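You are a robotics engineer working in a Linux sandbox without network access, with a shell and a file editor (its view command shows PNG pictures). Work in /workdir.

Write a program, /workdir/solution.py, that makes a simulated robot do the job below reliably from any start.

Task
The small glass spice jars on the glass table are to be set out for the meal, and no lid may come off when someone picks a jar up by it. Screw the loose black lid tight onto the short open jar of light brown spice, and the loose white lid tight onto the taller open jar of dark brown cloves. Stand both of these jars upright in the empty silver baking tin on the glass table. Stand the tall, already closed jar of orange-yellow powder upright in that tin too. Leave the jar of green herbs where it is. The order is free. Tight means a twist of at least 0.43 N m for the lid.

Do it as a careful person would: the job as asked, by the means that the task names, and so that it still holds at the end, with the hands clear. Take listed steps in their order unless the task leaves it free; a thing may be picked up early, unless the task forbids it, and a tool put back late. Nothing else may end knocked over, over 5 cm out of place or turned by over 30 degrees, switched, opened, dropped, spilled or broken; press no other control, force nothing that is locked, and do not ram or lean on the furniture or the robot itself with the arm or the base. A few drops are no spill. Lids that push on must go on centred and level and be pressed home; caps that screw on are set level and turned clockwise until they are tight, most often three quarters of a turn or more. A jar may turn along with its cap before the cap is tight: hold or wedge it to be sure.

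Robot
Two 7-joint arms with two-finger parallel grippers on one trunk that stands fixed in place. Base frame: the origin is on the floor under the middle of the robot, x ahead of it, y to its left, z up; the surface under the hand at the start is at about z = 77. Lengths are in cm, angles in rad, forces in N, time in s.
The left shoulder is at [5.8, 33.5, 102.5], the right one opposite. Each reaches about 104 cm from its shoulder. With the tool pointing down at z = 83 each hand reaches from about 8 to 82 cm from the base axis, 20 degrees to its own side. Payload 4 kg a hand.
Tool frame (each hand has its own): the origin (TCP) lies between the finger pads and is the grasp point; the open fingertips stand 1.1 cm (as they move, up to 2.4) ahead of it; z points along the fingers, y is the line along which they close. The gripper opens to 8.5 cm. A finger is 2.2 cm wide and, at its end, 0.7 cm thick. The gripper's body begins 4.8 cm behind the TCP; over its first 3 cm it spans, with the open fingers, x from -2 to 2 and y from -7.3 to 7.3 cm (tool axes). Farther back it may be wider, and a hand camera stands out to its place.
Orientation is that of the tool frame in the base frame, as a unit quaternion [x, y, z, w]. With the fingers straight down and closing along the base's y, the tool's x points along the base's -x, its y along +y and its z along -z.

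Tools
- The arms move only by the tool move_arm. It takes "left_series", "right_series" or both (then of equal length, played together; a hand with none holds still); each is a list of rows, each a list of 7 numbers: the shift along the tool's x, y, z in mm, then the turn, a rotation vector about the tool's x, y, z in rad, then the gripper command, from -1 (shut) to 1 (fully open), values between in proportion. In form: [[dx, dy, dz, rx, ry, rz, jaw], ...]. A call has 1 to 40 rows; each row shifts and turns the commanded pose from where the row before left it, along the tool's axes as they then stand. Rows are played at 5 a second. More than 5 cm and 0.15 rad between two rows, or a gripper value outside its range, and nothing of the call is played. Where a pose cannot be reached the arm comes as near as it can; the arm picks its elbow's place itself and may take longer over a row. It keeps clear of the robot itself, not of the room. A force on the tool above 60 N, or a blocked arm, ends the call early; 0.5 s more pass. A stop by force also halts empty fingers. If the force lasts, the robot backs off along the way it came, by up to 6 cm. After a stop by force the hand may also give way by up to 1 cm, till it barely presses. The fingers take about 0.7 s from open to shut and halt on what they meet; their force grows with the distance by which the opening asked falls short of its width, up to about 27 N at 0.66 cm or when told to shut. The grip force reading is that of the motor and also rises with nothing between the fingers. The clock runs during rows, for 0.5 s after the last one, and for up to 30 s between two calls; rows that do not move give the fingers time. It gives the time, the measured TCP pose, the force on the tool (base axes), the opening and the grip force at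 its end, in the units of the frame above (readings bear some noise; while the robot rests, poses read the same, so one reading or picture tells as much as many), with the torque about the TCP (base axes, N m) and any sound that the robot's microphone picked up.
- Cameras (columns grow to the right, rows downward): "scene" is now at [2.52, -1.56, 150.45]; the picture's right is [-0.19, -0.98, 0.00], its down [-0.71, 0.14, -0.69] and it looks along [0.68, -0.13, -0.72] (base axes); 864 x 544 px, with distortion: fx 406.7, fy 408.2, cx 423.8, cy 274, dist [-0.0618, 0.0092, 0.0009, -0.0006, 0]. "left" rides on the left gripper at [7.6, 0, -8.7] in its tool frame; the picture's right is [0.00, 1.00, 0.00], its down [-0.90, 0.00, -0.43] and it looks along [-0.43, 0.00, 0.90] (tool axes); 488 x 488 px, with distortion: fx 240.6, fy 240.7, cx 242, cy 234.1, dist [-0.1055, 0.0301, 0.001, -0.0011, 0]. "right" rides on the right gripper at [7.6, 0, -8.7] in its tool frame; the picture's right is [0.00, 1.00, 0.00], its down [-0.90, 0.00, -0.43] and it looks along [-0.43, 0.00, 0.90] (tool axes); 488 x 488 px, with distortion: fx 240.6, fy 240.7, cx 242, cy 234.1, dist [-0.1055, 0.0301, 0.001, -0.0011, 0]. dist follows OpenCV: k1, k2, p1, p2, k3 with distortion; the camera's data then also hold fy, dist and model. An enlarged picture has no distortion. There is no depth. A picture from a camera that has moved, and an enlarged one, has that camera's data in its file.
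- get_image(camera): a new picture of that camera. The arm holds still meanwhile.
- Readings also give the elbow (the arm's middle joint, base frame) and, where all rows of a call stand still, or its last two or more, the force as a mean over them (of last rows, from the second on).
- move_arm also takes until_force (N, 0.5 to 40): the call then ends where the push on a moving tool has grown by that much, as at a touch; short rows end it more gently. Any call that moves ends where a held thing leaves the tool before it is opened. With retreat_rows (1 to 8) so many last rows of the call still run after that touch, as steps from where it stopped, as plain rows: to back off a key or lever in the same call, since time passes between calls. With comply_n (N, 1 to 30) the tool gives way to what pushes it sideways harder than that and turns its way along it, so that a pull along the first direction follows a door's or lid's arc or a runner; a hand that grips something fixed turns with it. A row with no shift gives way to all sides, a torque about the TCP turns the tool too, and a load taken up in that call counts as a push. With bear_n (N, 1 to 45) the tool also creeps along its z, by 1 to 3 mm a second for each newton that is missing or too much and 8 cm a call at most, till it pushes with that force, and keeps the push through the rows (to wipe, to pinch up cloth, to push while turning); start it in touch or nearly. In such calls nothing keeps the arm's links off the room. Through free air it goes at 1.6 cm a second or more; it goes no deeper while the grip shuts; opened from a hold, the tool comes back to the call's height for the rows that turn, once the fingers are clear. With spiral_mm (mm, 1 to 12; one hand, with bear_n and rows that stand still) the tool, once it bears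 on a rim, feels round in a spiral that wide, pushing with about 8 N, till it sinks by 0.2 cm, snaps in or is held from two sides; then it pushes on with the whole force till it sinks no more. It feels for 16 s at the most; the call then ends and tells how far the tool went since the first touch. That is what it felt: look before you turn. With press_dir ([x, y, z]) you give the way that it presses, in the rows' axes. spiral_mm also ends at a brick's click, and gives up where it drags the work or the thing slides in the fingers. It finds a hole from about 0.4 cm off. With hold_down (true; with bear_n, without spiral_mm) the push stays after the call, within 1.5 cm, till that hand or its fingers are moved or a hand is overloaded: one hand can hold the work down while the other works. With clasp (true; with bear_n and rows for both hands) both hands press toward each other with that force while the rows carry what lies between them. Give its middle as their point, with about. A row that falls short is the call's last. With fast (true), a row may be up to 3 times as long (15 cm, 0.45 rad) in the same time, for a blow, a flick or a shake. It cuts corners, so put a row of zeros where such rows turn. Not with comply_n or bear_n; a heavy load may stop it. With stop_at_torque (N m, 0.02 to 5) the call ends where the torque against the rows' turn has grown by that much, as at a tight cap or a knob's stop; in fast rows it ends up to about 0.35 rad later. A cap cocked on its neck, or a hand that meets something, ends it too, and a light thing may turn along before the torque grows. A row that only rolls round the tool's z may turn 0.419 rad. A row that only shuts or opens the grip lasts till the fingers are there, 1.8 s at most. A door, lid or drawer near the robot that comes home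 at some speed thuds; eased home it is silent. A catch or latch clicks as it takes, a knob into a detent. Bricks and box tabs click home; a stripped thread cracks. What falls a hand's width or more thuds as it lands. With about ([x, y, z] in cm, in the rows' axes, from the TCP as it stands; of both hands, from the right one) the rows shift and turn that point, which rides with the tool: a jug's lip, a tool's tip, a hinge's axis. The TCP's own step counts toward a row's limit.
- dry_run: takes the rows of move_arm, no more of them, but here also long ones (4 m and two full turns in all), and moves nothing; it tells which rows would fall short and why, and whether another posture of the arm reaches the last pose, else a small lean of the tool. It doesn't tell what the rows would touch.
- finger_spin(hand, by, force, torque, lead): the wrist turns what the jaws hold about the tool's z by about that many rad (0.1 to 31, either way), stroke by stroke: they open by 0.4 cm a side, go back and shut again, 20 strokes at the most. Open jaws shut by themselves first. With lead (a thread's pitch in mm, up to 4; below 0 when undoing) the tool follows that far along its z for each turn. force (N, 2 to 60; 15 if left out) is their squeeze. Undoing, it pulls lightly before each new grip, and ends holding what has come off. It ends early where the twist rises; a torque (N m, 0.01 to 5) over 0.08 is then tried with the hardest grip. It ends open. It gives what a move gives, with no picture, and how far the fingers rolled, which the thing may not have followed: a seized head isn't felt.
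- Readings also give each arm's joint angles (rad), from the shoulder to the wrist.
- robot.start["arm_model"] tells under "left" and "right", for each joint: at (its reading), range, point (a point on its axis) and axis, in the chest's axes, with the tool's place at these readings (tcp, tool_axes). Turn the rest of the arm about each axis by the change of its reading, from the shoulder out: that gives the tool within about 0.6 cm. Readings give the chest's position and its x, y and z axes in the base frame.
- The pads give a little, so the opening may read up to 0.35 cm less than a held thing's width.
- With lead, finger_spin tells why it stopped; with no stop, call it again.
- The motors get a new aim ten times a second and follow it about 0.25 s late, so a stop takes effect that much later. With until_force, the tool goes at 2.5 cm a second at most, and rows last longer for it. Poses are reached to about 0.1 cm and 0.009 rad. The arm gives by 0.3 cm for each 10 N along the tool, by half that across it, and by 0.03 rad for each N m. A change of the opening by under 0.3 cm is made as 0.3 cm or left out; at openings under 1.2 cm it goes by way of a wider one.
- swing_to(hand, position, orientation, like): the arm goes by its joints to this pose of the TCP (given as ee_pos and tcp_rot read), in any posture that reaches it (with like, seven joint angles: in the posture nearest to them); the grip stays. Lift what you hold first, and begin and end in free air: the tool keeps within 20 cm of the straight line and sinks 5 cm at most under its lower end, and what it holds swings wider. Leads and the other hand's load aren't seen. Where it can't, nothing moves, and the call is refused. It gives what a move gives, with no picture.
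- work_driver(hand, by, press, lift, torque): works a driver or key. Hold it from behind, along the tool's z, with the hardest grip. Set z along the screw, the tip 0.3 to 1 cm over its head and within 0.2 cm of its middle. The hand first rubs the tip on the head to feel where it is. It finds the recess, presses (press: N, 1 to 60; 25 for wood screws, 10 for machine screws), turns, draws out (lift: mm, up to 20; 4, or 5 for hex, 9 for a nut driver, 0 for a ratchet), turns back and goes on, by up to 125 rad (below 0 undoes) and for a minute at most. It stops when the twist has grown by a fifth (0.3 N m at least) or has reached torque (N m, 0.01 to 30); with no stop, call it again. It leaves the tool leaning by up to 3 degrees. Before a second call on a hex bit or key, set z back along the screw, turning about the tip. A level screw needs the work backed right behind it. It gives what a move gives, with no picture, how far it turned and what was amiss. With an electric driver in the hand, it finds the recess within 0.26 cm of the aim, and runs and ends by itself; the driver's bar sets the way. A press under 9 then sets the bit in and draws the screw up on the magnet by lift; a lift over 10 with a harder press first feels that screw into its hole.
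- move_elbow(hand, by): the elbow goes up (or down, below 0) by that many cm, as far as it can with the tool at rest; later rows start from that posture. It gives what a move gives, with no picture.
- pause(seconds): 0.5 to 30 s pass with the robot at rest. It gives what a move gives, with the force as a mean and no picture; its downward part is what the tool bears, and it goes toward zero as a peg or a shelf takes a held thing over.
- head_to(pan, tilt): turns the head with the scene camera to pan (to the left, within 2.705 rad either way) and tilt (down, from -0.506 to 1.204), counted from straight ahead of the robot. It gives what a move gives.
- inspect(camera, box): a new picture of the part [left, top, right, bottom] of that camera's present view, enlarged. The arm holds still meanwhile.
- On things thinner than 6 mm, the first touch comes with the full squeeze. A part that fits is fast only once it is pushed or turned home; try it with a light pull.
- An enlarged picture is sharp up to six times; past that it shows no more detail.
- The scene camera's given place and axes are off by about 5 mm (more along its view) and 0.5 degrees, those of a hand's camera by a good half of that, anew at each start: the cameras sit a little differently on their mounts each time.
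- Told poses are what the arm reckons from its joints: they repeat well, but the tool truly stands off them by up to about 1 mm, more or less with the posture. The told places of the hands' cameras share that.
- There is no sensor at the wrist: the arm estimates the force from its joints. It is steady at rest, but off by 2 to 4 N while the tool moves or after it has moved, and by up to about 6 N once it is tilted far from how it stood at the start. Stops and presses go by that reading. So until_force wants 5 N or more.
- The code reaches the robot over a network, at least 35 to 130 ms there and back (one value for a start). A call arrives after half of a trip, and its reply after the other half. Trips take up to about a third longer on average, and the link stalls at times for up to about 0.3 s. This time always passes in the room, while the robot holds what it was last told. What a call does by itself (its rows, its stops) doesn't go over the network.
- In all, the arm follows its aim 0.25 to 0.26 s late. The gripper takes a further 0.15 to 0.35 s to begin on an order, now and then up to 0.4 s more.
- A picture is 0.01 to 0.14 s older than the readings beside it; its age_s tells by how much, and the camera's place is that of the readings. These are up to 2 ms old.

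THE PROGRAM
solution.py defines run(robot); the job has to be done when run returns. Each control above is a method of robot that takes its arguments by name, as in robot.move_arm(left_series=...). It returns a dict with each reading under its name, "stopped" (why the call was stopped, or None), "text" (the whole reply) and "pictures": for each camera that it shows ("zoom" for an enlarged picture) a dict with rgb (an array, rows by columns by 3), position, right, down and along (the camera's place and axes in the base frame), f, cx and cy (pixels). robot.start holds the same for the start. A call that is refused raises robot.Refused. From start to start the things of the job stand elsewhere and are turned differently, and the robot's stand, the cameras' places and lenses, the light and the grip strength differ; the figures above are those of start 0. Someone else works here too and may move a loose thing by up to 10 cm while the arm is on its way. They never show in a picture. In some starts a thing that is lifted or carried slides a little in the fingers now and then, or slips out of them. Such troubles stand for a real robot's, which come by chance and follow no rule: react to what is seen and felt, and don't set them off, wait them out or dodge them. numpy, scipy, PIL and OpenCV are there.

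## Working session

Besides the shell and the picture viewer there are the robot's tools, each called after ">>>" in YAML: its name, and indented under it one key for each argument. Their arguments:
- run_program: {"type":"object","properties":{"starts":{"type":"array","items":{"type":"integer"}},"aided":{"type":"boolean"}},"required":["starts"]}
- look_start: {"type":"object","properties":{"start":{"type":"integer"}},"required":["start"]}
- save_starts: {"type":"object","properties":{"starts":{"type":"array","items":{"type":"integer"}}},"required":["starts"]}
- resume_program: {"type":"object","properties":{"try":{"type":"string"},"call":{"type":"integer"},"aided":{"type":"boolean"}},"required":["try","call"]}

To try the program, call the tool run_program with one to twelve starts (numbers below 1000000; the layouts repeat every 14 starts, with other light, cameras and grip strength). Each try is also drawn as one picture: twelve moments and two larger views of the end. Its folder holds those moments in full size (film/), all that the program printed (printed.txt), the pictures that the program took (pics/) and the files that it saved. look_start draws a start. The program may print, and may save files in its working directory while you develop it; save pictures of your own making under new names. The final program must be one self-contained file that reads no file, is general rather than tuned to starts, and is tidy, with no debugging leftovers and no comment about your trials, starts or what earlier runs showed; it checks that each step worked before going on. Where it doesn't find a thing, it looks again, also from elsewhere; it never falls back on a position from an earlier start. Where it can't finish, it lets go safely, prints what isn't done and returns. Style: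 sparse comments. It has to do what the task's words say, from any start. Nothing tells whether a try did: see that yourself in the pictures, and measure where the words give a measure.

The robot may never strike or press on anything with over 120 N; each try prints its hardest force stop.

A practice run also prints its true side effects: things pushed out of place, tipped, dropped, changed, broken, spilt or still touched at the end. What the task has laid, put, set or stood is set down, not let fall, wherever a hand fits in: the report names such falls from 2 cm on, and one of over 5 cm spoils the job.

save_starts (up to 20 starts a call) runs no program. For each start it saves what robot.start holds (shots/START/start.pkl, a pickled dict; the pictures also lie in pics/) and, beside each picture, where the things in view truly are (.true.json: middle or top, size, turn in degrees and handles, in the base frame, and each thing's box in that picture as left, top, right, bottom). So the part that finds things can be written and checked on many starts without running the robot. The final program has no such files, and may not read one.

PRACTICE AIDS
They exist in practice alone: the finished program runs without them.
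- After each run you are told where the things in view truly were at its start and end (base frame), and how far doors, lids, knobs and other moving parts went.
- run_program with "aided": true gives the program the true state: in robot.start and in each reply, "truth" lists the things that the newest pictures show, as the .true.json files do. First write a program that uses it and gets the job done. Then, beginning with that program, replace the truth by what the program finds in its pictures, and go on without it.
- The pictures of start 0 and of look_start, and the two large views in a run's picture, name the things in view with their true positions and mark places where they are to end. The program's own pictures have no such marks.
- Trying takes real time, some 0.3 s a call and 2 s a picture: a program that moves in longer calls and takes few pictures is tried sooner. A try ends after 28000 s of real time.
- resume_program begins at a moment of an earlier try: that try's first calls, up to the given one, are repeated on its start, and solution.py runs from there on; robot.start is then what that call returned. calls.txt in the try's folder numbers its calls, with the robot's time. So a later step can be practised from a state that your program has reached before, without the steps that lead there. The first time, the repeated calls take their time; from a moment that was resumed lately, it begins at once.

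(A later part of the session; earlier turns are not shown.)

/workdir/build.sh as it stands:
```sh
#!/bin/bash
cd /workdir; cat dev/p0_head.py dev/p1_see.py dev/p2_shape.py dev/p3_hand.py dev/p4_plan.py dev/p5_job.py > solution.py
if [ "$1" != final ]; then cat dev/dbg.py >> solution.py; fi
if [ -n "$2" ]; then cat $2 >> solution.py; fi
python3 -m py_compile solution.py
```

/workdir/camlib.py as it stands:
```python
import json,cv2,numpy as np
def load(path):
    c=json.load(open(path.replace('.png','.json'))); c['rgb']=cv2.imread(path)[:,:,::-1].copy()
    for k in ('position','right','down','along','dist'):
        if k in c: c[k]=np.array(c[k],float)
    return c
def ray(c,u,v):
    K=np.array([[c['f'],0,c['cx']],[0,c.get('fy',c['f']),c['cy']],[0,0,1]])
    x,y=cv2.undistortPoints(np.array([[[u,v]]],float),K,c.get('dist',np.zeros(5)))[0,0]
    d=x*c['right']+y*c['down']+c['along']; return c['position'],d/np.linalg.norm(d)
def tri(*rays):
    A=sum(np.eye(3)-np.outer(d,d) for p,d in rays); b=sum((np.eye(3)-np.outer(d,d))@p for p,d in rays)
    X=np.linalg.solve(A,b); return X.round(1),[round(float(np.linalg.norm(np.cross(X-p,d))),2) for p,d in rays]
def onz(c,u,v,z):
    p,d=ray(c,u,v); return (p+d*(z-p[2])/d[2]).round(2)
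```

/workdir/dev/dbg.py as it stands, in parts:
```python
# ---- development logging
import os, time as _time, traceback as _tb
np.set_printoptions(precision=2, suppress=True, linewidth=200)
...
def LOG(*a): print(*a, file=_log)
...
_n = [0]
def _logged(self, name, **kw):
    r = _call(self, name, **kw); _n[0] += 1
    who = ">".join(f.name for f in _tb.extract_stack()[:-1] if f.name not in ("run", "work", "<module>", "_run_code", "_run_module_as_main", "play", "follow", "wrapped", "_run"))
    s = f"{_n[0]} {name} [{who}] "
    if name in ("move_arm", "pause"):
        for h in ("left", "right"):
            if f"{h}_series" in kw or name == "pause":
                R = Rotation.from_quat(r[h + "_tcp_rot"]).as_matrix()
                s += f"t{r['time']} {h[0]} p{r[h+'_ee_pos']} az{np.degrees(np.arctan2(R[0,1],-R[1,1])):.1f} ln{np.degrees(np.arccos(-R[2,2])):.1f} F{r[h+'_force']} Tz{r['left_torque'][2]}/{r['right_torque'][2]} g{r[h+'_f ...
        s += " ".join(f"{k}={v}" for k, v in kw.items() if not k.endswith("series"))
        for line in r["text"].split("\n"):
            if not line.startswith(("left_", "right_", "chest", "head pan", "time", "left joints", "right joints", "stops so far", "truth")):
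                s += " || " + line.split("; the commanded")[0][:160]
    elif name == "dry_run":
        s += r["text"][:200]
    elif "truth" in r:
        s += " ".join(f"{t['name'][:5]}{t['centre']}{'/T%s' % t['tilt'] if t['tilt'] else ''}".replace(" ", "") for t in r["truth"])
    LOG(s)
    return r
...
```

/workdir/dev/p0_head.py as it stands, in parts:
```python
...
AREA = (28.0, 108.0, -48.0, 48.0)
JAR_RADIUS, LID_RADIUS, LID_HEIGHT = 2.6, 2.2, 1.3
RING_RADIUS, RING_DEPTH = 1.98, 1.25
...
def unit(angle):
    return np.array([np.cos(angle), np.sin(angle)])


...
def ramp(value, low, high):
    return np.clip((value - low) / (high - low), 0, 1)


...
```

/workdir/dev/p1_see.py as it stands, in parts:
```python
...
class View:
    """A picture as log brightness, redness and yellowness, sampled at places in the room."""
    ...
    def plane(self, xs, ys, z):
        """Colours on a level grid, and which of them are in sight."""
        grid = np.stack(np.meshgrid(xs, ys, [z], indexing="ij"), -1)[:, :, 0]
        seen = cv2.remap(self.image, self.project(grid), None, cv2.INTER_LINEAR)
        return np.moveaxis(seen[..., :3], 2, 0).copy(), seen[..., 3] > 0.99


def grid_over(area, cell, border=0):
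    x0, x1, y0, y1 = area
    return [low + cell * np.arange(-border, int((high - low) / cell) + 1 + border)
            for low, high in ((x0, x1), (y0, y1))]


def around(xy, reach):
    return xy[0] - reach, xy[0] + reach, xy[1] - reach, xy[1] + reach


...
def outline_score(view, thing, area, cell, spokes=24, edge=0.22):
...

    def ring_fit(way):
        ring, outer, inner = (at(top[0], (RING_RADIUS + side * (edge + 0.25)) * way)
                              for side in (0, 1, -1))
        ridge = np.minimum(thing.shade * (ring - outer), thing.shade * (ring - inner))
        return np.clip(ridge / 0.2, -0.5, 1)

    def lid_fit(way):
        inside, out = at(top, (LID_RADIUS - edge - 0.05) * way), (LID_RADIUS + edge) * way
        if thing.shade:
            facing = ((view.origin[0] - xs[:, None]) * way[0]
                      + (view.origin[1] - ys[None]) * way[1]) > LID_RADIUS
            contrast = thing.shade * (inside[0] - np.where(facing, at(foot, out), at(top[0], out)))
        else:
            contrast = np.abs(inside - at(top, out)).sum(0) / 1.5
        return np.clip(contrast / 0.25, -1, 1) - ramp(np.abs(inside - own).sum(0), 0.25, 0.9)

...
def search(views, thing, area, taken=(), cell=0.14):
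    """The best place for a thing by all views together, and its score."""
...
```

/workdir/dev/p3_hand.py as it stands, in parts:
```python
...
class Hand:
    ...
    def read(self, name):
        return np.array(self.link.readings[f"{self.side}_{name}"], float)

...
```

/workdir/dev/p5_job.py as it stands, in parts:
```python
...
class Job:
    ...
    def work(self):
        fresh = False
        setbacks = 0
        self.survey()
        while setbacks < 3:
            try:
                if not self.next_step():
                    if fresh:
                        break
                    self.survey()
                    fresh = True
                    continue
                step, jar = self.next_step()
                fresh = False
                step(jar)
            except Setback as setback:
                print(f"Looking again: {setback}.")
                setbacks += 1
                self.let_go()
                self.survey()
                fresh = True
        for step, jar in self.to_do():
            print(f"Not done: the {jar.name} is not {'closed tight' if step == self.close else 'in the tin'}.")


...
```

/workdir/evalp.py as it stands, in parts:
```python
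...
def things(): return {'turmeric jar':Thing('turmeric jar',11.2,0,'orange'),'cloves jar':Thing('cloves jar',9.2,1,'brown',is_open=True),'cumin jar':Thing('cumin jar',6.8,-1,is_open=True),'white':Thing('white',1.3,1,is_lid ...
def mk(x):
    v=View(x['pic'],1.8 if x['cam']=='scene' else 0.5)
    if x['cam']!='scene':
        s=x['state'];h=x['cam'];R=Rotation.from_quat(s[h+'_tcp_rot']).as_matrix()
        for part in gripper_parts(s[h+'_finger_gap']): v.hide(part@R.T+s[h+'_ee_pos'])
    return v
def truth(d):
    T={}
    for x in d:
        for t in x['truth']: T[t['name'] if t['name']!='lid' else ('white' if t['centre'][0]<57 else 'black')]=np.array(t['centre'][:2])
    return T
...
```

View /tmp/m.png

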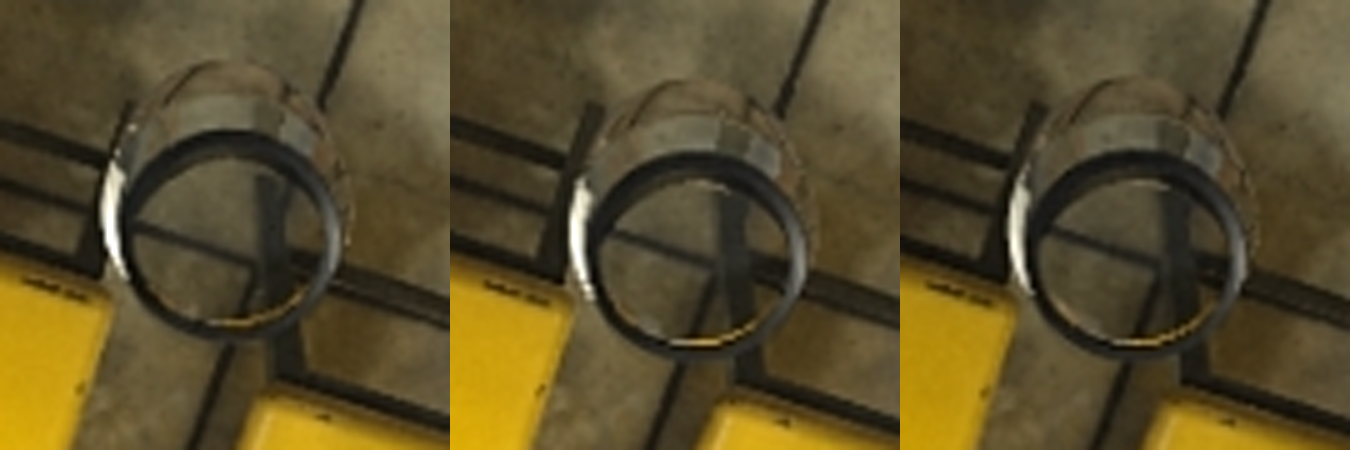

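```bash
cd /workdir && cat > ringeval.py <<'E'
from evalp import *
import camlib
def variant(kind):
    def ring_score(view, thing, area, cell, spokes=24, edge=0.22):
        pad = int(2.8 / cell)
        xs, ys = grid_over(area, cell); wide = grid_over(area, cell, pad)
        ways = [unit(a) for a in np.arange(spokes) * 2 * np.pi / spokes]
        top, seen = view.plane(*wide, thing.top - RING_DEPTH)
        def at(image, offset):
            i, j = np.rint(offset / cell).astype(int) + pad
            return image[..., i:i + len(xs), j:j + len(ys)]
        def fit(way):
            ring, outer, inner = (at(top, (RING_RADIUS + side * (edge + 0.25)) * way) for side in (0, 1, -1))
            s=thing.shade
            L=np.minimum(s*(ring[0]-outer[0]), s*(ring[0]-inner[0]))
            B=np.minimum(outer[2]-ring[2], inner[2]-ring[2])
            if kind==0: return np.clip(L/0.2,-0.5,1)
            if kind==1: return np.clip(np.maximum(L/0.2,B/0.1),-0.5,1)
            if kind==2:
                f=lambda o: np.maximum(s*(ring[0]-o[0])/0.2,(o[2]-ring[2])/0.12)
                return np.clip(np.minimum(f(outer),f(inner)),-0.5,1)
            if kind==3:
                f=lambda o: np.maximum(s*(ring[0]-o[0])/0.2,(o[2]-ring[2])/0.12)
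                return np.clip(np.minimum(f(outer),f(inner)),-0.5,1)-ramp(np.abs(ring[2]),0.25,0.6)*0.5
            if kind==4:
                f=lambda o: np.maximum(s*(ring[0]-o[0])/0.2,(o[2]-ring[2])/0.15)
                return np.clip(np.minimum(f(outer),f(inner)),-1,1)
        total=shown=0.
        for way in ways:
            visible = at(seen, (LID_RADIUS + edge) * way); total=total+fit(way)*visible; shown=shown+visible
        return np.maximum(total / np.maximum(shown, 0.8 * spokes), 0), shown >= 0.7 * spokes
    return ring_score
cases=[]
for f in sorted(glob.glob('runs/008_*/data.pkl')):
    d=pickle.load(open(f,'rb'));T=truth(d)
    for x in d:
        if x['tag']=='cumin jar': cases.append((f[9:-9],[mk(x)],T['cumin jar'],T))
    cases.append((f[9:-9]+'S',[mk(x) for x in d if x['tag']=='survey'],T['cumin jar'],T))
for n in ('155_left','168_left','182_left'):
    cases.append((n,[View(camlib.load(f'runs/009_start0/pics/{n}.png'),0.5)],np.array([60,-2.]),{}))
th=things()['cumin jar']
for name,views,xy,T in cases:
    out=[]
    for k in range(5):
        outline_score=variant(k); import evalp; evalp.outline_score=outline_score
        area=around(xy,13) if len(views)==1 else AREA
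        c,s0=search(views,th,around(xy,2)); _,s1=search(views,th,area,[xy]+[p for n,p in T.items() if n!='baking tin'])
        out.append('%.2f/%.2f'%(s0,s1))
    print(name,*out,flush=True)
E
time python3 ringeval.py
```

```text
start1 0.83/0.29 0.94/0.54 0.94/0.61 0.91/0.61 0.93/0.58
start1S 0.90/0.24 0.95/0.43 0.95/0.61 0.68/0.45 0.95/0.59
start11 0.93/0.28 0.95/0.41 0.95/0.65 0.91/0.64 0.95/0.62
start11S 0.85/0.25 0.91/0.46 0.92/0.54 0.74/0.42 0.92/0.51
start13 0.76/0.29 0.87/0.49 0.96/0.62 0.86/0.52 0.95/0.59
start13S 0.81/0.27 0.84/0.40 0.87/0.55 0.49/0.39 0.86/0.53
start2 0.79/0.31 0.92/0.41 0.91/0.71 0.89/0.69 0.90/0.69
start2S 0.71/0.24 0.84/0.36 0.83/0.52 0.73/0.47 0.82/0.48
start3 0.75/0.39 0.83/0.53 0.90/0.65 0.77/0.58 0.87/0.62
start3S 0.83/0.41 0.89/0.53 0.89/0.59 0.71/0.41 0.88/0.57
start4 0.87/0.32 0.92/0.42 0.94/0.65 0.81/0.56 0.94/0.63
start4S 0.68/0.24 0.80/0.53 0.83/0.66 0.65/0.55 0.82/0.63
start5 0.93/0.26 0.95/0.40 0.95/0.53 0.74/0.37 0.95/0.51
start5S 0.92/0.27 0.94/0.60 0.95/0.66 0.74/0.54 0.94/0.62
start6 0.85/0.32 0.94/0.43 0.95/0.60 0.90/0.55 0.95/0.58
start6S 0.77/0.26 0.84/0.38 0.88/0.50 0.73/0.39 0.87/0.48
start8 0.82/0.32 0.91/0.44 0.91/0.56 0.90/0.43 0.89/0.55
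start8S 0.88/0.32 0.91/0.59 0.93/0.70 0.76/0.52 0.93/0.68
start9 0.86/0.31 0.92/0.42 0.92/0.69 0.86/0.64 0.91/0.66
start9S 0.94/0.24 0.96/0.53 0.97/0.61 0.71/0.49 0.96/0.59
155_left 0.50/0.36 0.91/0.54 0.91/0.62 0.88/0.61 0.89/0.58
168_left 0.51/0.35 0.93/0.48 0.93/0.62 0.89/0.61 0.91/0.58
182_left 0.45/0.34 0.91/0.49 0.91/0.60 0.87/0.59 0.89/0.57
real	0m15.500s
user	0m14.486s
sys	0m1.462s
```

```bash
cd /workdir && df -h . | tail -1 && python3 - <<'E'
p='dev/p1_see.py'; s=open(p).read()
old=s[s.index("    def ring_fit(way):"):s.index("    def lid_fit(way):")]
new='''    def ring_fit(way):
        ring, outer, inner = (at(top, (RING_RADIUS + side * (edge + 0.25)) * way)
                              for side in (0, 1, -1))
        ridge = np.minimum(thing.shade * (ring[0] - outer[0]), thing.shade * (ring[0] - inner[0]))
        greyer = np.minimum(outer[2], inner[2]) - ring[2]
        return np.clip(np.maximum(ridge / 0.2, np.minimum(greyer / 0.12, 0.7)), -0.5, 1)

'''
open(p,'w').write(s.replace(old,new))
p='dev/dbg.py'; s=open(p).read()
s=s.replace("np.arccos(-R[2,2])","np.arccos(np.clip(-R[2,2],-1,1))")
s=s.replace('''    LOG(s)
    return r''','''    LOG(s)
    if name in ("get_image", "inspect"):
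        keep = {k: v for k, v in self.readings.items() if k.endswith(("ee_pos", "tcp_rot", "finger_gap")) or k == "truth"}
        print(json.dumps(dict(keep, n=_n[0], who=who, cam=kw["camera"], kind=name), default=lambda a: np.asarray(a).tolist()), file=_meta)
    return r''')
s=s.replace("import os,","import json, os,").replace("def LOG",'_meta = open("meta.jsonl", "w", buffering=1)\ndef LOG')
open(p,'w').write(s)
p='dev/p5_job.py'; s=open(p).read()
s=s.replace("while setbacks < 3:","while setbacks < 5:")
open(p,'w').write(s)
E
./build.sh x && python3 evalp.py sp
```

```text
/dev/vda        252G  1.7G   80G   3% /
start1 4.5s turme 0.2 0.99/0.54 | clove 0.3 0.95/0.41 | cumin 0.3 0.93/0.45 | white 0.3 0.98/0.45 | black 0.3 0.95/0.35 | orega 0.4 0.70/0.56 | turme [ 0.28 -0.06] 0.97/0.70/1.00 | clove [0.31 0.06] 0.96/0.25/1.00 | cumin [-0.08 -0.12] 0.92/0.42/0.94 | white [0.03 0.02] 0.98/0.29/1.00 0.97/0.51/1.00 | black [ 0.16 -0.03] 0.92/0.43/0.83
start11 4.6s turme 0.3 0.93/0.47 | clove 0.8 0.98/0.32 | cumin 0.0 0.90/0.60 | white 0.3 0.76/0.43 | black 0.1 0.89/0.43 | orega 0.1 0.81/0.41 | turme [0.08 0.52] 0.97/0.61/0.95 | clove [-0.09 -0.17] 0.96/0.35/1.00 0.95/0.35/1.00 | cumin [0.14 0.71] 0.94/0.39/1.00 | white [ 0.01 -0.07] 0.98/0.39/1.00 0.97/0.48/0.99 | black [0.41 0.53] 0.89/0.43/0.77
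start13 4.9s turme 0.3 0.99/0.54 | clove 0.0 0.88/0.39 | cumin 0.5 0.82/0.39 | white 0.1 0.92/0.49 | black 0.4 0.97/0.35 | orega 1.0 0.42/0.38 | turme [-0.08  0.41] 0.97/0.62/0.98 | clove [-0.1  0.5] 0.92/0.31/0.96 | cumin [0.09 0.07] 0.81/0.38/0.92 | white [-0.01  0.04] 0.98/0.34/0.98 0.98/0.48/1.00 | black [0.12 0.13] 0.88/0.21/0.77
start2 4.6s turme 0.3 0.92/0.63 | clove 0.3 0.91/0.43 | cumin 0.3 0.82/0.37 | white 0.2 0.99/0.42 | black 0.2 0.90/0.40 | orega 0.5 0.95/0.43 | turme [-0.2  -0.03] 0.98/0.47/1.00 | clove [-0.07  0.03] 0.96/0.33/1.00 0.96/0.37/1.00 | cumin [0.16 0.09] 0.88/0.41/0.96 | white [-0.03  0.06] 0.98/0.42/1.00 0.98/0.50/1.00 | black [0.18 0.19] 0.93/0.50/0.79
start3 4.8s turme 0.2 0.98/0.63 | clove 0.1 0.89/0.42 | cumin 0.3 0.86/0.51 | white 0.3 0.98/0.50 | black 0.2 0.94/0.47 | orega 30.1 0.86/0.86 | turme [ 0.08 -0.26] 0.98/0.65/1.00 | clove [-0.11 -0.03] 0.96/0.28/1.00 0.95/0.32/1.00 | cumin [0.1  0.02] 0.84/0.49/0.93 | white [-0.04  0.03] 0.98/0.32/1.00 0.97/0.46/1.00 | black [0.31 0.12] 0.94/0.37/0.87
start4 4.9s turme 0.3 0.91/0.53 | clove 0.4 0.98/0.34 | cumin 0.1 0.78/0.56 | white 0.4 0.99/0.40 | black 0.1 0.90/0.38 | orega 0.3 0.64/0.33 | turme [-0.11  0.58] 0.85/0.58/0.76 | clove [-0.05  0.11] 0.96/0.30/1.00 0.90/0.29/0.95 | cumin [ 0.09 -0.04] 0.90/0.42/0.95 | white [0.02 0.11] 0.99/0.42/1.00 0.98/0.47/1.00 | black [0.15 0.03] 0.89/0.51/0.74
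start5 5.0s turme 0.3 0.96/0.68 | clove 0.5 0.98/0.26 | cumin 0.3 0.94/0.47 | white 0.3 0.98/0.41 | black 0.1 0.92/0.39 | orega 0.4 0.53/0.34 | turme [0.09 0.38] 0.98/0.56/0.96 | clove [0.13 0.02] 0.96/0.23/1.00 0.95/0.33/1.00 | cumin [-0.05  0.01] 0.95/0.40/1.00 | white [0.17 0.  ] 0.98/0.12/1.00 0.98/0.47/1.00 | black [0.1  0.02] 0.93/0.46/0.83
start6 4.7s turme 0.4 0.96/0.79 | clove 0.2 0.93/0.33 | cumin 0.4 0.84/0.37 | white 0.2 0.89/0.46 | black 0.6 0.96/0.31 | orega 0.5 0.77/0.46 | turme [0.1  0.27] 0.98/0.64/1.00 | clove [0.02 0.09] 0.95/0.31/1.00 0.95/0.30/1.00 | cumin [-0.19  0.27] 0.92/0.44/0.99 | white [0.01 0.14] 0.98/0.41/1.00 0.98/0.49/1.00 | black [-0.06  0.31] 0.94/0.49/0.90
start8 4.8s turme 0.3 0.99/0.43 | clove 0.3 0.97/0.27 | cumin 0.3 0.91/0.46 | white 0.3 0.96/0.44 | black 0.3 0.99/0.45 | orega 1.9 0.48/0.44 | turme [ 0.26 -0.14] 0.97/0.65/1.00 | clove [0.02 0.03] 0.96/0.34/1.00 0.95/0.35/1.00 | cumin [ 0.01 -0.31] 0.89/0.44/0.96 | white [-0.   -0.01] 0.98/0.11/1.00 0.97/0.43/1.00 | black [-0.   -0.23] 0.96/0.30/0.94
start9 4.6s turme 0.4 0.95/0.63 | clove 0.4 0.96/0.29 | cumin 0.5 0.95/0.42 | white 0.4 0.99/0.43 | black 0.4 0.93/0.36 | orega 0.6 0.68/0.41 | turme [0.12 0.12] 0.94/0.61/0.90 | clove [-0.14  0.08] 0.96/0.28/1.00 0.95/0.33/1.00 | cumin [0.13 0.18] 0.92/0.41/0.96 | white [-0.06  0.07] 0.98/0.32/1.00 0.98/0.52/1.00 | black [0.11 0.16] 0.92/0.47/0.80
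```

>>> run_program:
  starts: [0,1,2,3,4,5]
  aided: true

```text
start 0: the program ran to its end; ended at 428 s after 216 calls; force stops 0; side effects: none; picture: runs/010_start0/film.png
truly, at the start (base frame, cm): cumin jar middle [67.0, -9.3, 80.4], turned 80.0 degrees; baking tin middle [74.2, 10.6, 78.5], turned 135.0 degrees; cloves jar middle [49.9, 9.8, 81.6], turned 165.0 degrees; turmeric jar middle [55.2, -6.7, 82.6], turned -144.0 degrees; lid middle [43.8, -1.4, 77.6], turned 135.0 degrees; lid middle [63.6, -21.2, 77.6], turned 135.0 degrees
truly, at the end (base frame, cm): cumin jar middle [71.3, 7.3, 80.8], turned 93.0 degrees; baking tin middle [74.2, 10.6, 78.5], turned 135.0 degrees; cloves jar middle [79.5, 5.2, 82.0], turned 176.0 degrees; turmeric jar middle [68.3, 16.2, 83.0], turned -120.0 degrees; lid middle [71.3, 7.3, 83.9], turned 36.0 degrees; lid middle [79.5, 5.2, 86.3], turned 28.0 degrees
The lid of the jar of cloves is tightened to 1.03 N m.
The lid of the jar of light brown spice is tightened to 0.91 N m.

start 1: the program ran to its end; ended at 476 s after 220 calls; force stops 0; side effects: none; picture: runs/010_start1/film.png
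truly, at the start (base frame, cm): cumin jar middle [75.4, -16.8, 80.4], turned -60.0 degrees; baking tin middle [74.2, 10.6, 78.5], turned 135.0 degrees; cloves jar middle [63.7, -2.1, 81.6], turned 132.0 degrees; turmeric jar middle [59.5, -11.8, 82.6], turned 97.0 degrees; lid middle [43.8, -1.4, 77.6], turned 135.0 degrees; lid middle [63.6, -21.2, 77.6], turned 135.0 degrees
truly, at the end (base frame, cm): cumin jar middle [71.8, 7.8, 80.8], turned -23.0 degrees; baking tin middle [74.2, 10.6, 78.5], turned 135.0 degrees; cloves jar middle [79.7, 5.4, 82.0], turned 146.0 degrees; turmeric jar middle [68.5, 16.6, 83.0], turned 138.0 degrees; lid middle [71.8, 7.8, 83.9], turned 66.0 degrees; lid middle [79.7, 5.4, 86.3], turned 33.0 degrees
The lid of the jar of cloves is tightened to 0.84 N m.
The lid of the jar of light brown spice is tightened to 1.21 N m.

start 2: the program ran to its end; ended at 430 s after 211 calls; force stops 0; side effects: none; picture: runs/010_start2/film.png
truly, at the start (base frame, cm): cumin jar middle [70.2, -17.7, 80.4], turned 56.0 degrees; baking tin middle [74.2, 3.5, 78.5], turned 135.0 degrees; cloves jar middle [47.5, 4.4, 81.6], turned 76.0 degrees; turmeric jar middle [52.8, -11.3, 82.6], turned -165.0 degrees; lid middle [63.6, -28.3, 77.6], turned 135.0 degrees; lid middle [43.8, -8.5, 77.6], turned 135.0 degrees
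truly, at the end (base frame, cm): cumin jar middle [72.2, -1.4, 80.8], turned 85.0 degrees; baking tin middle [74.2, 3.5, 78.5], turned 135.0 degrees; cloves jar middle [79.4, -2.2, 82.0], turned 83.0 degrees; turmeric jar middle [66.6, 7.3, 83.0], turned -143.0 degrees; lid middle [72.2, -1.4, 83.9], turned 68.0 degrees; lid middle [79.4, -2.2, 86.3], turned 32.0 degrees
The lid of the jar of cloves is tightened to 1.09 N m.
The lid of the jar of light brown spice is tightened to 0.95 N m.

start 3: the program ran to its end; ended at 454 s after 207 calls; force stops 0; side effects: none; picture: runs/010_start3/film.png
truly, at the start (base frame, cm): cumin jar middle [72.8, -14.2, 80.4], turned -126.0 degrees; baking tin middle [74.2, 10.6, 78.5], turned 135.0 degrees; cloves jar middle [57.5, 8.0, 81.6], turned -109.0 degrees; turmeric jar middle [60.3, -13.2, 82.6], turned -139.0 degrees; lid middle [63.6, -21.2, 77.6], turned 135.0 degrees; lid middle [43.8, -1.4, 77.6], turned 135.0 degrees
truly, at the end (base frame, cm): cumin jar middle [76.6, 11.3, 80.8], turned -122.0 degrees; baking tin middle [74.2, 10.6, 78.5], turned 135.0 degrees; cloves jar middle [76.8, 2.8, 82.0], turned -106.0 degrees; turmeric jar middle [67.9, 16.6, 83.0], turned -114.0 degrees; lid middle [76.6, 11.3, 83.9], turned 22.0 degrees; lid middle [76.8, 2.8, 86.3], turned 8.0 degrees
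The lid of the jar of cloves is tightened to 0.92 N m.
The lid of the jar of light brown spice is tightened to 0.99 N m.

start 4: the program ran to its end; ended at 425 s after 208 calls; force stops 0; side effects: none; picture: runs/010_start4/film.png
truly, at the start (base frame, cm): cumin jar middle [65.2, -12.3, 80.4], turned 178.0 degrees; baking tin middle [74.2, 10.6, 78.5], turned 135.0 degrees; cloves jar middle [51.3, 15.9, 81.6], turned -172.0 degrees; turmeric jar middle [52.5, -8.0, 82.6], turned 18.0 degrees; lid middle [43.8, -1.4, 77.6], turned 135.0 degrees; lid middle [63.6, -21.2, 77.6], turned 135.0 degrees
truly, at the end (base frame, cm): cumin jar middle [71.3, 7.2, 80.8], turned -147.0 degrees; baking tin middle [74.2, 10.6, 78.5], turned 135.0 degrees; cloves jar middle [79.8, 5.0, 82.0], turned -172.0 degrees; turmeric jar middle [68.1, 16.1, 83.0], turned 45.0 degrees; lid middle [71.3, 7.2, 83.9], turned 56.0 degrees; lid middle [79.8, 5.0, 86.3], turned 18.0 degrees
The lid of the jar of cloves is tightened to 0.84 N m.
The lid of the jar of light brown spice is tightened to 0.91 N m.

start 5: the program ran to its end; ended at 429 s after 207 calls; force stops 0; side effects: none; picture: runs/010_start5/film.png
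truly, at the start (base frame, cm): cumin jar middle [70.3, -8.1, 80.4], turned -104.0 degrees; baking tin middle [74.2, 10.6, 78.5], turned 135.0 degrees; cloves jar middle [48.8, 12.3, 81.6], turned 67.0 degrees; turmeric jar middle [54.0, 1.8, 82.6], turned 34.0 degrees; lid middle [43.8, -1.4, 77.6], turned 135.0 degrees; lid middle [63.6, -21.2, 77.6], turned 135.0 degrees
truly, at the end (base frame, cm): cumin jar middle [71.8, 7.3, 80.8], turned -85.0 degrees; baking tin middle [74.2, 10.6, 78.5], turned 135.0 degrees; cloves jar middle [79.9, 5.4, 82.0], turned 71.0 degrees; turmeric jar middle [68.5, 16.0, 83.0], turned 51.0 degrees; lid middle [71.8, 7.3, 83.9], turned 39.0 degrees; lid middle [79.9, 5.4, 86.3], turned 23.0 degrees
The lid of the jar of cloves is tightened to 0.85 N m.
The lid of the jar of light brown spice is tightened to 0.82 N m.
```

```bash
cd /workdir; grep -c . runs/010_*/log.txt; grep -h '!!!' runs/010_*/log.txt; for s in 0 1 2 3 4 5; do echo == $s; grep -E 'close>seat\]|stopped in row.*torque' runs/010_start$s/log.txt | cut -c1-260; done
```

```text
runs/010_start0/log.txt:268
runs/010_start1/log.txt:276
runs/010_start2/log.txt:263
runs/010_start3/log.txt:259
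runs/010_start4/log.txt:260
runs/010_start5/log.txt:259
== 0
49 move_arm [close>seat] t122.0 l p[49.91, 9.35, 88.02] az110.7 ln0.9 F[3.3, 4.8, 5.8] Tz-0.05/0.32 g4.37/26.1 bear_n=10.0 spiral_mm=6.0 || the left tool went since the first touch: [0.02, -0.48, 0.03]
72 move_arm [close>tighten] t161.1 l p[50.01, 9.78, 87.84] az93.6 ln1.1 F[-2.9, -1.0, -1.0] Tz-0.28/0.08 g4.37/26.9 bear_n=7.0 stop_at_torque=0.45 || stopped in row 4 (left hand): the torque grew by the amount asked
154 move_arm [close>seat] t332.5 l p[60.0, -2.05, 85.59] az103.6 ln0.5 F[-1.6, 1.5, -1.2] Tz0.02/0.27 g4.37/26.3 bear_n=10.0 spiral_mm=6.0 || the left tool went since the first touch: [-0.19, -0.09, -0.61] || stopped in row 10 (left hand): it sank and bears ag
172 move_arm [close>tighten] t365.7 l p[60.05, -2.02, 85.47] az86.8 ln0.2 F[-2.8, -0.4, -0.2] Tz-0.3/0.5 g4.37/26.7 bear_n=7.0 stop_at_torque=0.45 || stopped in row 4 (left hand): the torque grew by the amount asked
== 1
59 move_arm [close>seat] t142.6 l p[59.44, -2.53, 87.46] az103.1 ln0.6 F[0.0, 1.0, 7.0] Tz-0.02/-0.41 g4.35/38.9 bear_n=10.0 spiral_mm=6.0 || the left tool went since the first touch: [-0.42, -0.41, 0.01]
84 move_arm [close>tighten] t186.2 l p[59.9, -2.13, 87.71] az83.3 ln0.9 F[-0.4, -3.2, 1.6] Tz-0.38/0.06 g4.35/39.4 bear_n=7.0 stop_at_torque=0.45 || stopped in row 4 (left hand): the torque grew by the amount asked
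163 move_arm [close>seat] t376.6 l p[56.44, -7.85, 85.46] az103.0 ln0.6 F[-1.8, -0.1, 12.9] Tz0.13/-0.69 g4.32/39.6 bear_n=10.0 spiral_mm=6.0 || the left tool went since the first touch: [0.03, 0.06, -0.16]
179 move_arm [close>tighten] t412.5 l p[56.46, -7.91, 85.5] az97.9 ln0.2 F[-2.0, -0.8, 3.5] Tz-0.25/0.18 g4.35/39.3 bear_n=7.0 stop_at_torque=0.45 || stopped in row 3 (left hand): the torque grew by the amount asked
== 2
51 move_arm [close>seat] t121.8 l p[47.29, 3.73, 87.46] az116.8 ln1.1 F[4.5, 6.8, 7.5] Tz0.03/0.03 g4.35/29.7 bear_n=10.0 spiral_mm=6.0 || the left tool went since the first touch: [-0.16, -0.69, 0.01]
72 move_arm [close>tighten] t160.5 l p[47.47, 4.36, 87.8] az99.6 ln1.3 F[-2.8, -0.9, 3.4] Tz-0.49/0.35 g4.35/31.0 bear_n=7.0 stop_at_torque=0.45 || stopped in row 4 (left hand): the torque grew by the amount asked
154 move_arm [close>seat] t335.1 l p[56.0, -7.87, 85.64] az104.0 ln1.0 F[-1.1, -0.2, 0.1] Tz-0.11/0.03 g4.35/30.5 bear_n=10.0 spiral_mm=6.0 || the left tool went since the first touch: [0.04, 0.29, -0.64] || stopped in row 10 (left hand): it sank and bears aga
175 move_arm [close>tighten] t370.9 l p[56.05, -7.86, 85.44] az83.7 ln0.1 F[-0.9, 0.5, 0.5] Tz-0.35/0.07 g4.35/31.1 bear_n=7.0 stop_at_torque=0.45 || stopped in row 4 (left hand): the torque grew by the amount asked
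== 3
48 move_arm [close>seat] t125.3 l p[57.12, 7.57, 88.07] az97.9 ln1.1 F[1.6, 0.9, 8.4] Tz0.04/-0.39 g4.36/35.5 bear_n=10.0 spiral_mm=6.0 || the left tool went since the first touch: [-0.33, -0.4, 0.01]
72 move_arm [close>tighten] t170.1 l p[57.41, 7.96, 87.85] az78.4 ln1.2 F[-1.0, -0.8, 0.0] Tz-0.52/0.17 g4.36/36.9 bear_n=7.0 stop_at_torque=0.45 || stopped in row 5 (left hand): the torque grew by the amount asked
155 move_arm [close>seat] t363.0 l p[59.95, -2.13, 85.64] az104.0 ln0.7 F[3.7, 3.4, 8.6] Tz-0.01/-0.17 g4.36/35.9 bear_n=10.0 spiral_mm=6.0 || the left tool went since the first touch: [-0.14, -0.18, 0.01]
173 move_arm [close>tighten] t398.4 l p[59.96, -2.19, 85.32] az83.4 ln0.7 F[-0.6, 0.4, 1.1] Tz-0.37/-0.04 g4.36/36.4 bear_n=7.0 stop_at_torque=0.45 || stopped in row 5 (left hand): the torque grew by the amount asked
== 4
47 move_arm [close>seat] t110.5 l p[51.12, 15.82, 87.99] az104.0 ln0.2 F[0.9, 0.6, 1.5] Tz0.0/0.61 g4.37/35.3 bear_n=10.0 spiral_mm=6.0 || the left tool went since the first touch: [-0.15, -0.25, -0.63] || stopped in row 10 (left hand): it sank and bears again
65 move_arm [close>tighten] t145.2 l p[51.08, 15.82, 87.79] az85.9 ln0.0 F[0.3, 0.6, 1.7] Tz-0.41/0.87 g4.37/35.7 bear_n=7.0 stop_at_torque=0.45 || stopped in row 5 (left hand): the torque grew by the amount asked
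147 move_arm [close>seat] t323.9 l p[58.08, -3.79, 85.63] az103.8 ln0.5 F[1.0, -0.3, 0.5] Tz0.06/0.53 g4.37/35.0 bear_n=10.0 spiral_mm=6.0 || the left tool went since the first touch: [-0.09, -0.34, -0.63] || stopped in row 10 (left hand): it sank and bears ag
170 move_arm [close>tighten] t363.8 l p[58.1, -3.56, 85.36] az78.6 ln0.5 F[-1.4, -0.7, 1.1] Tz-0.23/0.56 g4.37/35.0 bear_n=7.0 stop_at_torque=0.45 || stopped in row 6 (left hand): the torque grew by the amount asked
== 5
50 move_arm [close>seat] t121.0 l p[48.68, 12.0, 87.98] az110.2 ln0.9 F[4.0, 0.2, 8.1] Tz0.0/0.32 g4.35/44.7 bear_n=10.0 spiral_mm=6.0 || the left tool went since the first touch: [-0.19, -0.29, 0.02]
71 move_arm [close>tighten] t162.2 l p[48.91, 12.29, 87.79] az89.4 ln1.3 F[-1.7, -0.6, -0.2] Tz-0.23/0.66 g4.35/44.5 bear_n=7.0 stop_at_torque=0.45 || stopped in row 5 (left hand): the torque grew by the amount asked
154 move_arm [close>seat] t337.1 l p[60.14, -1.69, 85.65] az104.0 ln0.4 F[-0.2, -0.5, 0.9] Tz0.12/0.13 g4.35/43.9 bear_n=10.0 spiral_mm=6.0 || the left tool went since the first touch: [-0.09, 0.03, -0.63] || stopped in row 10 (left hand): it sank and bears ag
170 move_arm [close>tighten] t370.7 l p[60.16, -1.78, 85.41] az79.6 ln0.2 F[-0.6, 0.5, 1.4] Tz-0.27/0.63 g4.35/44.1 bear_n=7.0 stop_at_torque=0.45 || stopped in row 5 (left hand): the torque grew by the amount asked
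```

View /workdir/runs/010_start1/film.png

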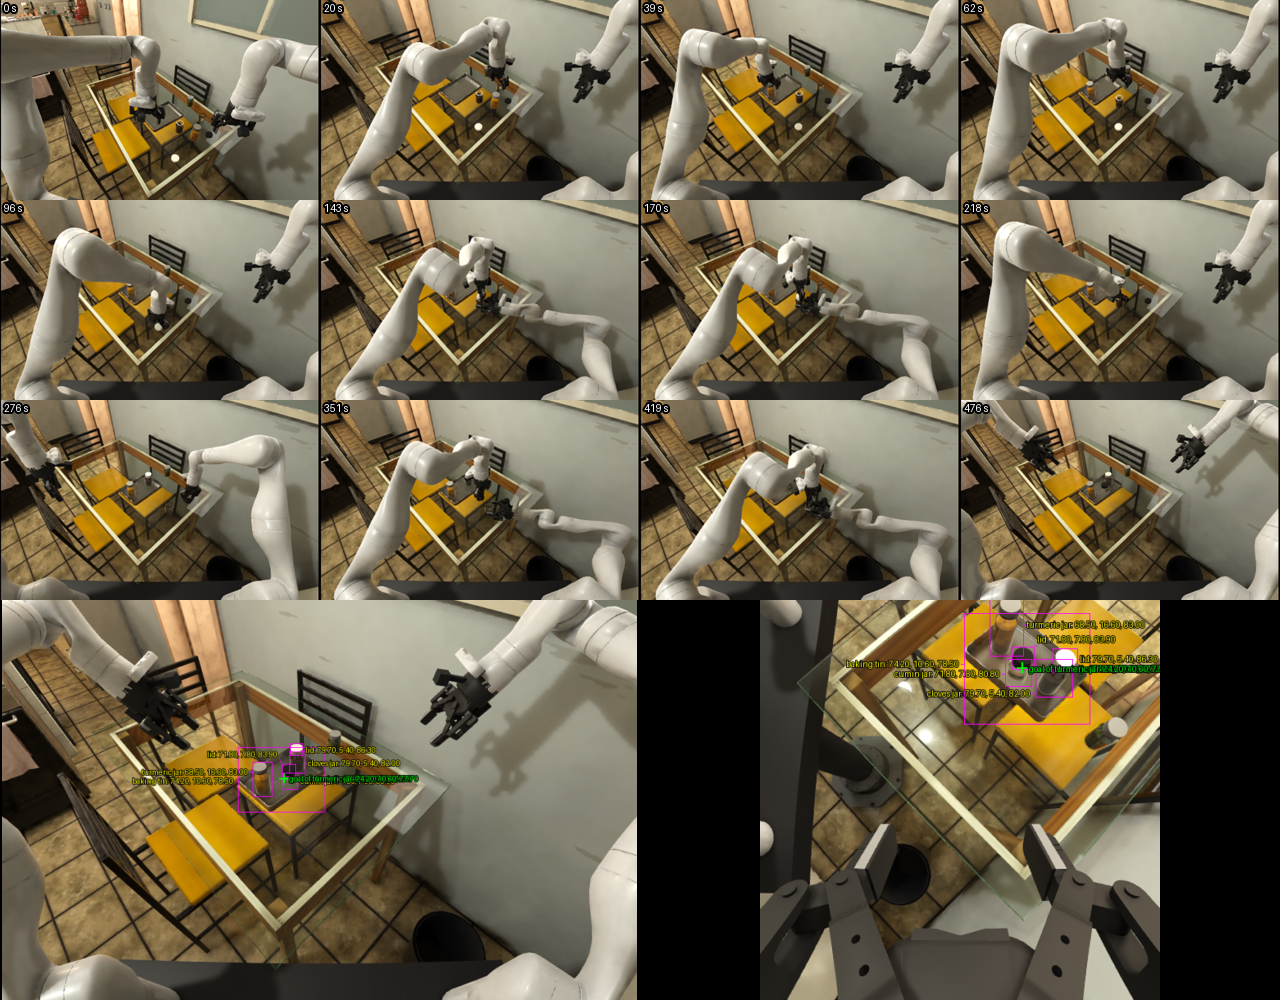

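```bash
cd /workdir && cat > ls.sh <<'E'
#!/bin/bash
# ls.sh run from to
awk -v a=$2 -v b=$3 '/^[0-9]/{n=$1} n>=a&&n<=b' runs/$1/log.txt | sed -e 's/move_arm //' -e 's/, /,/g' | cut -c1-${4:-200}
E
chmod +x ls.sh; ./ls.sh 010_start1 42 62; ./ls.sh 010_start1 82 92;  ./ls.sh 010_start1 178 186
```

```text
42 get_image [close>fetch_lid>centre_on>spot>look] cumin[75.4,-16.8,80.4] bakin[74.2,10.6,78.5] clove[59.8,-2.0,81.6] turme[68.5,16.6,83.0] lid[43.8,-1.4,77.6] lid[63.6,-21.2,77.6]
    search white lid (array([44.18,-1.44]),0.9767815470695496)
    pinpoint white lid (array([44.2,-1.4]),0.9981323719024658)
43 [close>fetch_lid>take>set_gap] t88.4 l p[44.19,-1.44,96.57] az-42.8 ln0.4 F[0.9,-1.5,-0.7] Tz0.15/0.04 g7.01/0.0 
44 [close>fetch_lid>take>move] t95.8 l p[43.89,-1.19,80.41] az-42.8 ln0.4 F[-0.8,-1.2,-0.8] Tz0.21/0.06 g7.01/0.1 until_force=9.0
45 [close>fetch_lid>take>settle] t96.6 l p[43.81,-1.35,80.46] az-42.8 ln0.4 F[-2.0,-0.7,-1.3] Tz0.14/0.08 g7.01/0.0 
46 [close>fetch_lid>take>move] t98.0 l p[43.83,-1.32,79.43] az-42.8 ln0.4 F[-0.3,-1.0,0.0] Tz0.26/0.07 g7.01/0.0 
47 [close>fetch_lid>take>grip>set_gap] t99.8 l p[43.84,-1.32,79.45] az-42.8 ln0.4 F[-0.1,-1.0,-0.2] Tz0.26/0.08 g4.35/39.1 
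48 [close>fetch_lid>move] t106.4 l p[62.5,3.34,90.08] az63.8 ln0.5 F[-0.7,0.6,-1.0] Tz0.04/0.07 g4.35/38.6 
49 [close>hold>set_gap] t107.2 r p[41.98,-41.94,107.98] az60.1 ln0.2 F[-0.7,1.7,-0.2] Tz0.05/0.07 g8.51/0.0 
50 [close>hold>move] t110.8 r p[53.76,-14.02,93.9] az64.1 ln75.9 F[-2.1,3.1,0.3] Tz0.03/-0.31 g8.51/0.0 
51 [close>hold>move] t112.2 r p[56.44,-8.63,89.81] az64.2 ln76.3 F[-0.8,3.9,1.1] Tz0.07/-0.14 g8.51/0.0 
52 get_image [close>hold>spot>look] cumin[75.4,-16.8,80.4] bakin[74.2,10.6,78.5] clove[59.8,-2.0,81.6] turme[68.5,16.6,83.0] lid[62.6,3.3,88.9] lid[63.6,-21.2,77.6] orega[90.5,-8.5,81.1]
    search jar of cloves (array([59.89,-2.2 ]),0.8652358055114746)
    pinpoint jar of cloves (array([59.87,-2.17]),0.9245182037353517)
53 [close>hold>move] t114.2 r p[56.4,-8.68,81.85] az64.1 ln76.3 F[0.0,5.0,2.3] Tz0.05/-0.1 g8.51/0.1 
54 [close>hold>move] t117.6 r p[58.91,-3.38,80.42] az64.0 ln76.3 F[-3.7,2.8,1.1] Tz0.08/-0.27 g8.51/0.0 until_force=9.0
55 [close>hold>settle] t118.4 r p[59.02,-3.62,80.31] az64.1 ln76.2 F[-1.1,5.1,2.0] Tz0.08/-0.13 g8.51/0.0 
56 [close>hold>move] t119.8 r p[59.55,-2.82,80.16] az64.0 ln75.7 F[-2.2,2.3,4.9] Tz0.08/-0.23 g8.51/0.1 
57 [close>hold>grip>set_gap] t121.9 r p[59.49,-2.72,80.2] az64.2 ln75.9 F[-1.5,3.2,5.6] Tz0.0/-0.35 g5.12/39.5 
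58 [close>seat>move] t124.3 l p[59.81,-2.06,89.22] az104.0 ln0.3 F[-1.1,-0.4,-0.2] Tz-0.05/-0.16 g4.35/38.5 
59 [close>seat] t142.6 l p[59.44,-2.53,87.46] az103.1 ln0.6 F[0.0,1.0,7.0] Tz-0.02/-0.41 g4.35/38.9 bear_n=10.0 spiral_mm=6.0 || the left tool went since the first touch: [-0.42,-0.41,0.01]
60 [close>tighten>regrip>set_gap] t144.7 l p[59.51,-2.45,87.48] az103.2 ln1.1 F[-2.3,-1.0,-1.1] Tz0.09/-0.14 g5.79/0.0 
61 [close>tighten>regrip>move] t145.7 l p[59.48,-2.08,87.13] az103.6 ln0.6 F[-2.5,-1.5,1.4] Tz0.08/-0.11 g5.79/0.0 
62 [close>tighten>regrip>settle] t146.4 l p[59.87,-1.96,87.88] az103.6 ln0.6 F[-0.5,-0.4,-0.9] Tz-0.05/-0.13 g5.79/0.0 
82 [close>tighten>regrip>settle] t182.5 l p[59.85,-1.97,87.76] az103.8 ln0.7 F[-0.8,0.5,-0.8] Tz-0.09/0.18 g5.84/0.0 
83 [close>tighten>regrip>grip>set_gap] t184.4 l p[59.81,-2.04,87.75] az103.6 ln0.7 F[-0.5,-0.6,-0.2] Tz0.07/-0.18 g4.35/39.4 
84 [close>tighten] t186.2 l p[59.9,-2.13,87.71] az83.3 ln0.9 F[-0.4,-3.2,1.6] Tz-0.38/0.06 g4.35/39.4 bear_n=7.0 stop_at_torque=0.45 || stopped in row 4 (left hand): the torque grew by the amount aske
85 [close>tighten>regrip>set_gap] t187.4 l p[59.9,-2.12,87.71] az83.8 ln0.9 F[0.4,-2.5,1.3] Tz-0.11/-0.42 g5.84/0.2 
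86 [close>tighten>regrip>move] t188.8 l p[59.84,-1.97,87.73] az104.5 ln0.1 F[0.0,0.6,-0.8] Tz0.09/-0.39 g5.84/0.0 
87 [close>tighten>regrip>settle] t189.5 l p[59.73,-1.99,87.85] az104.4 ln0.1 F[0.0,0.7,-0.3] Tz-0.03/-0.4 g5.84/0.1 
88 [close>tighten>regrip>settle] t190.3 l p[59.86,-1.98,87.77] az104.4 ln0.1 F[-1.4,1.0,0.1] Tz0.02/-0.4 g5.84/0.1 
89 [close>tighten>regrip>grip>set_gap] t192.0 l p[59.87,-2.01,87.77] az104.4 ln0.3 F[-1.4,-0.2,-0.3] Tz-0.05/-0.36 g4.32/39.8 
90 pause [close>tighten] t193.1 l p[59.87,-2.01,87.77] az104.4 ln0.3 F[-1.4,-0.2,-0.4] Tz-0.05/-0.34 g4.32/40.0 t193.1 r p[59.61,-2.83,80.2] az62.7 ln75.8 F[-2.2,4.0,1.9] Tz-0.05/-0.34 g4.99/34.6 seco
91 [close>tighten] t193.9 l p[59.88,-2.01,87.77] az102.7 ln0.3 F[0.4,-2.0,-2.1] Tz0.7/-1.28 g4.32/40.0 
92 [close>let_go>set_gap] t195.1 l p[59.85,-2.01,87.79] az101.2 ln0.2 F[-0.1,0.0,-1.4] Tz-0.05/-0.25 g7.04/0.0 
178 [close>tighten>regrip>grip>set_gap] t411.4 l p[56.49,-7.89,85.53] az104.3 ln0.2 F[-1.5,-5.1,0.0] Tz-0.28/0.49 g4.35/39.7 
179 [close>tighten] t412.5 l p[56.46,-7.91,85.5] az97.9 ln0.2 F[-2.0,-0.8,3.5] Tz-0.25/0.18 g4.35/39.3 bear_n=7.0 stop_at_torque=0.45 || stopped in row 3 (left hand): the torque grew by the amount ask
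180 [close>tighten>regrip>set_gap] t413.7 l p[56.49,-8.0,85.47] az98.8 ln0.1 F[-0.4,-1.6,0.8] Tz0.11/0.0 g5.84/0.1 
181 [close>tighten>regrip>move] t414.9 l p[56.5,-7.91,85.36] az104.7 ln0.2 F[0.5,-1.0,-0.1] Tz0.09/0.01 g5.84/0.0 
182 [close>tighten>regrip>settle] t415.7 l p[56.4,-7.92,85.51] az104.5 ln0.2 F[0.3,-1.0,-0.7] Tz0.07/-0.07 g5.84/0.1 
183 [close>tighten>regrip>settle] t416.4 l p[56.49,-7.76,85.34] az104.5 ln0.2 F[1.4,-1.2,-0.2] Tz0.06/-0.06 g5.84/0.1 
184 [close>tighten>regrip>settle] t417.2 l p[56.39,-7.85,85.41] az104.7 ln0.2 F[0.3,-1.3,0.3] Tz-0.05/-0.08 g5.84/0.0 
185 [close>tighten>regrip>grip>set_gap] t419.1 l p[56.43,-7.83,85.43] az104.7 ln0.2 F[0.4,-0.9,2.0] Tz-0.1/-0.08 g4.35/39.3 
186 pause [close>tighten] t420.2 l p[56.43,-7.83,85.43] az104.7 ln0.2 F[0.4,-1.0,3.1] Tz-0.12/-0.16 g4.35/39.9 t420.2 r p[56.22,-8.73,80.14] az63.6 ln75.6 F[-0.9,3.2,2.9] Tz-0.12/-0.16 g4.99/35.6 seco
```

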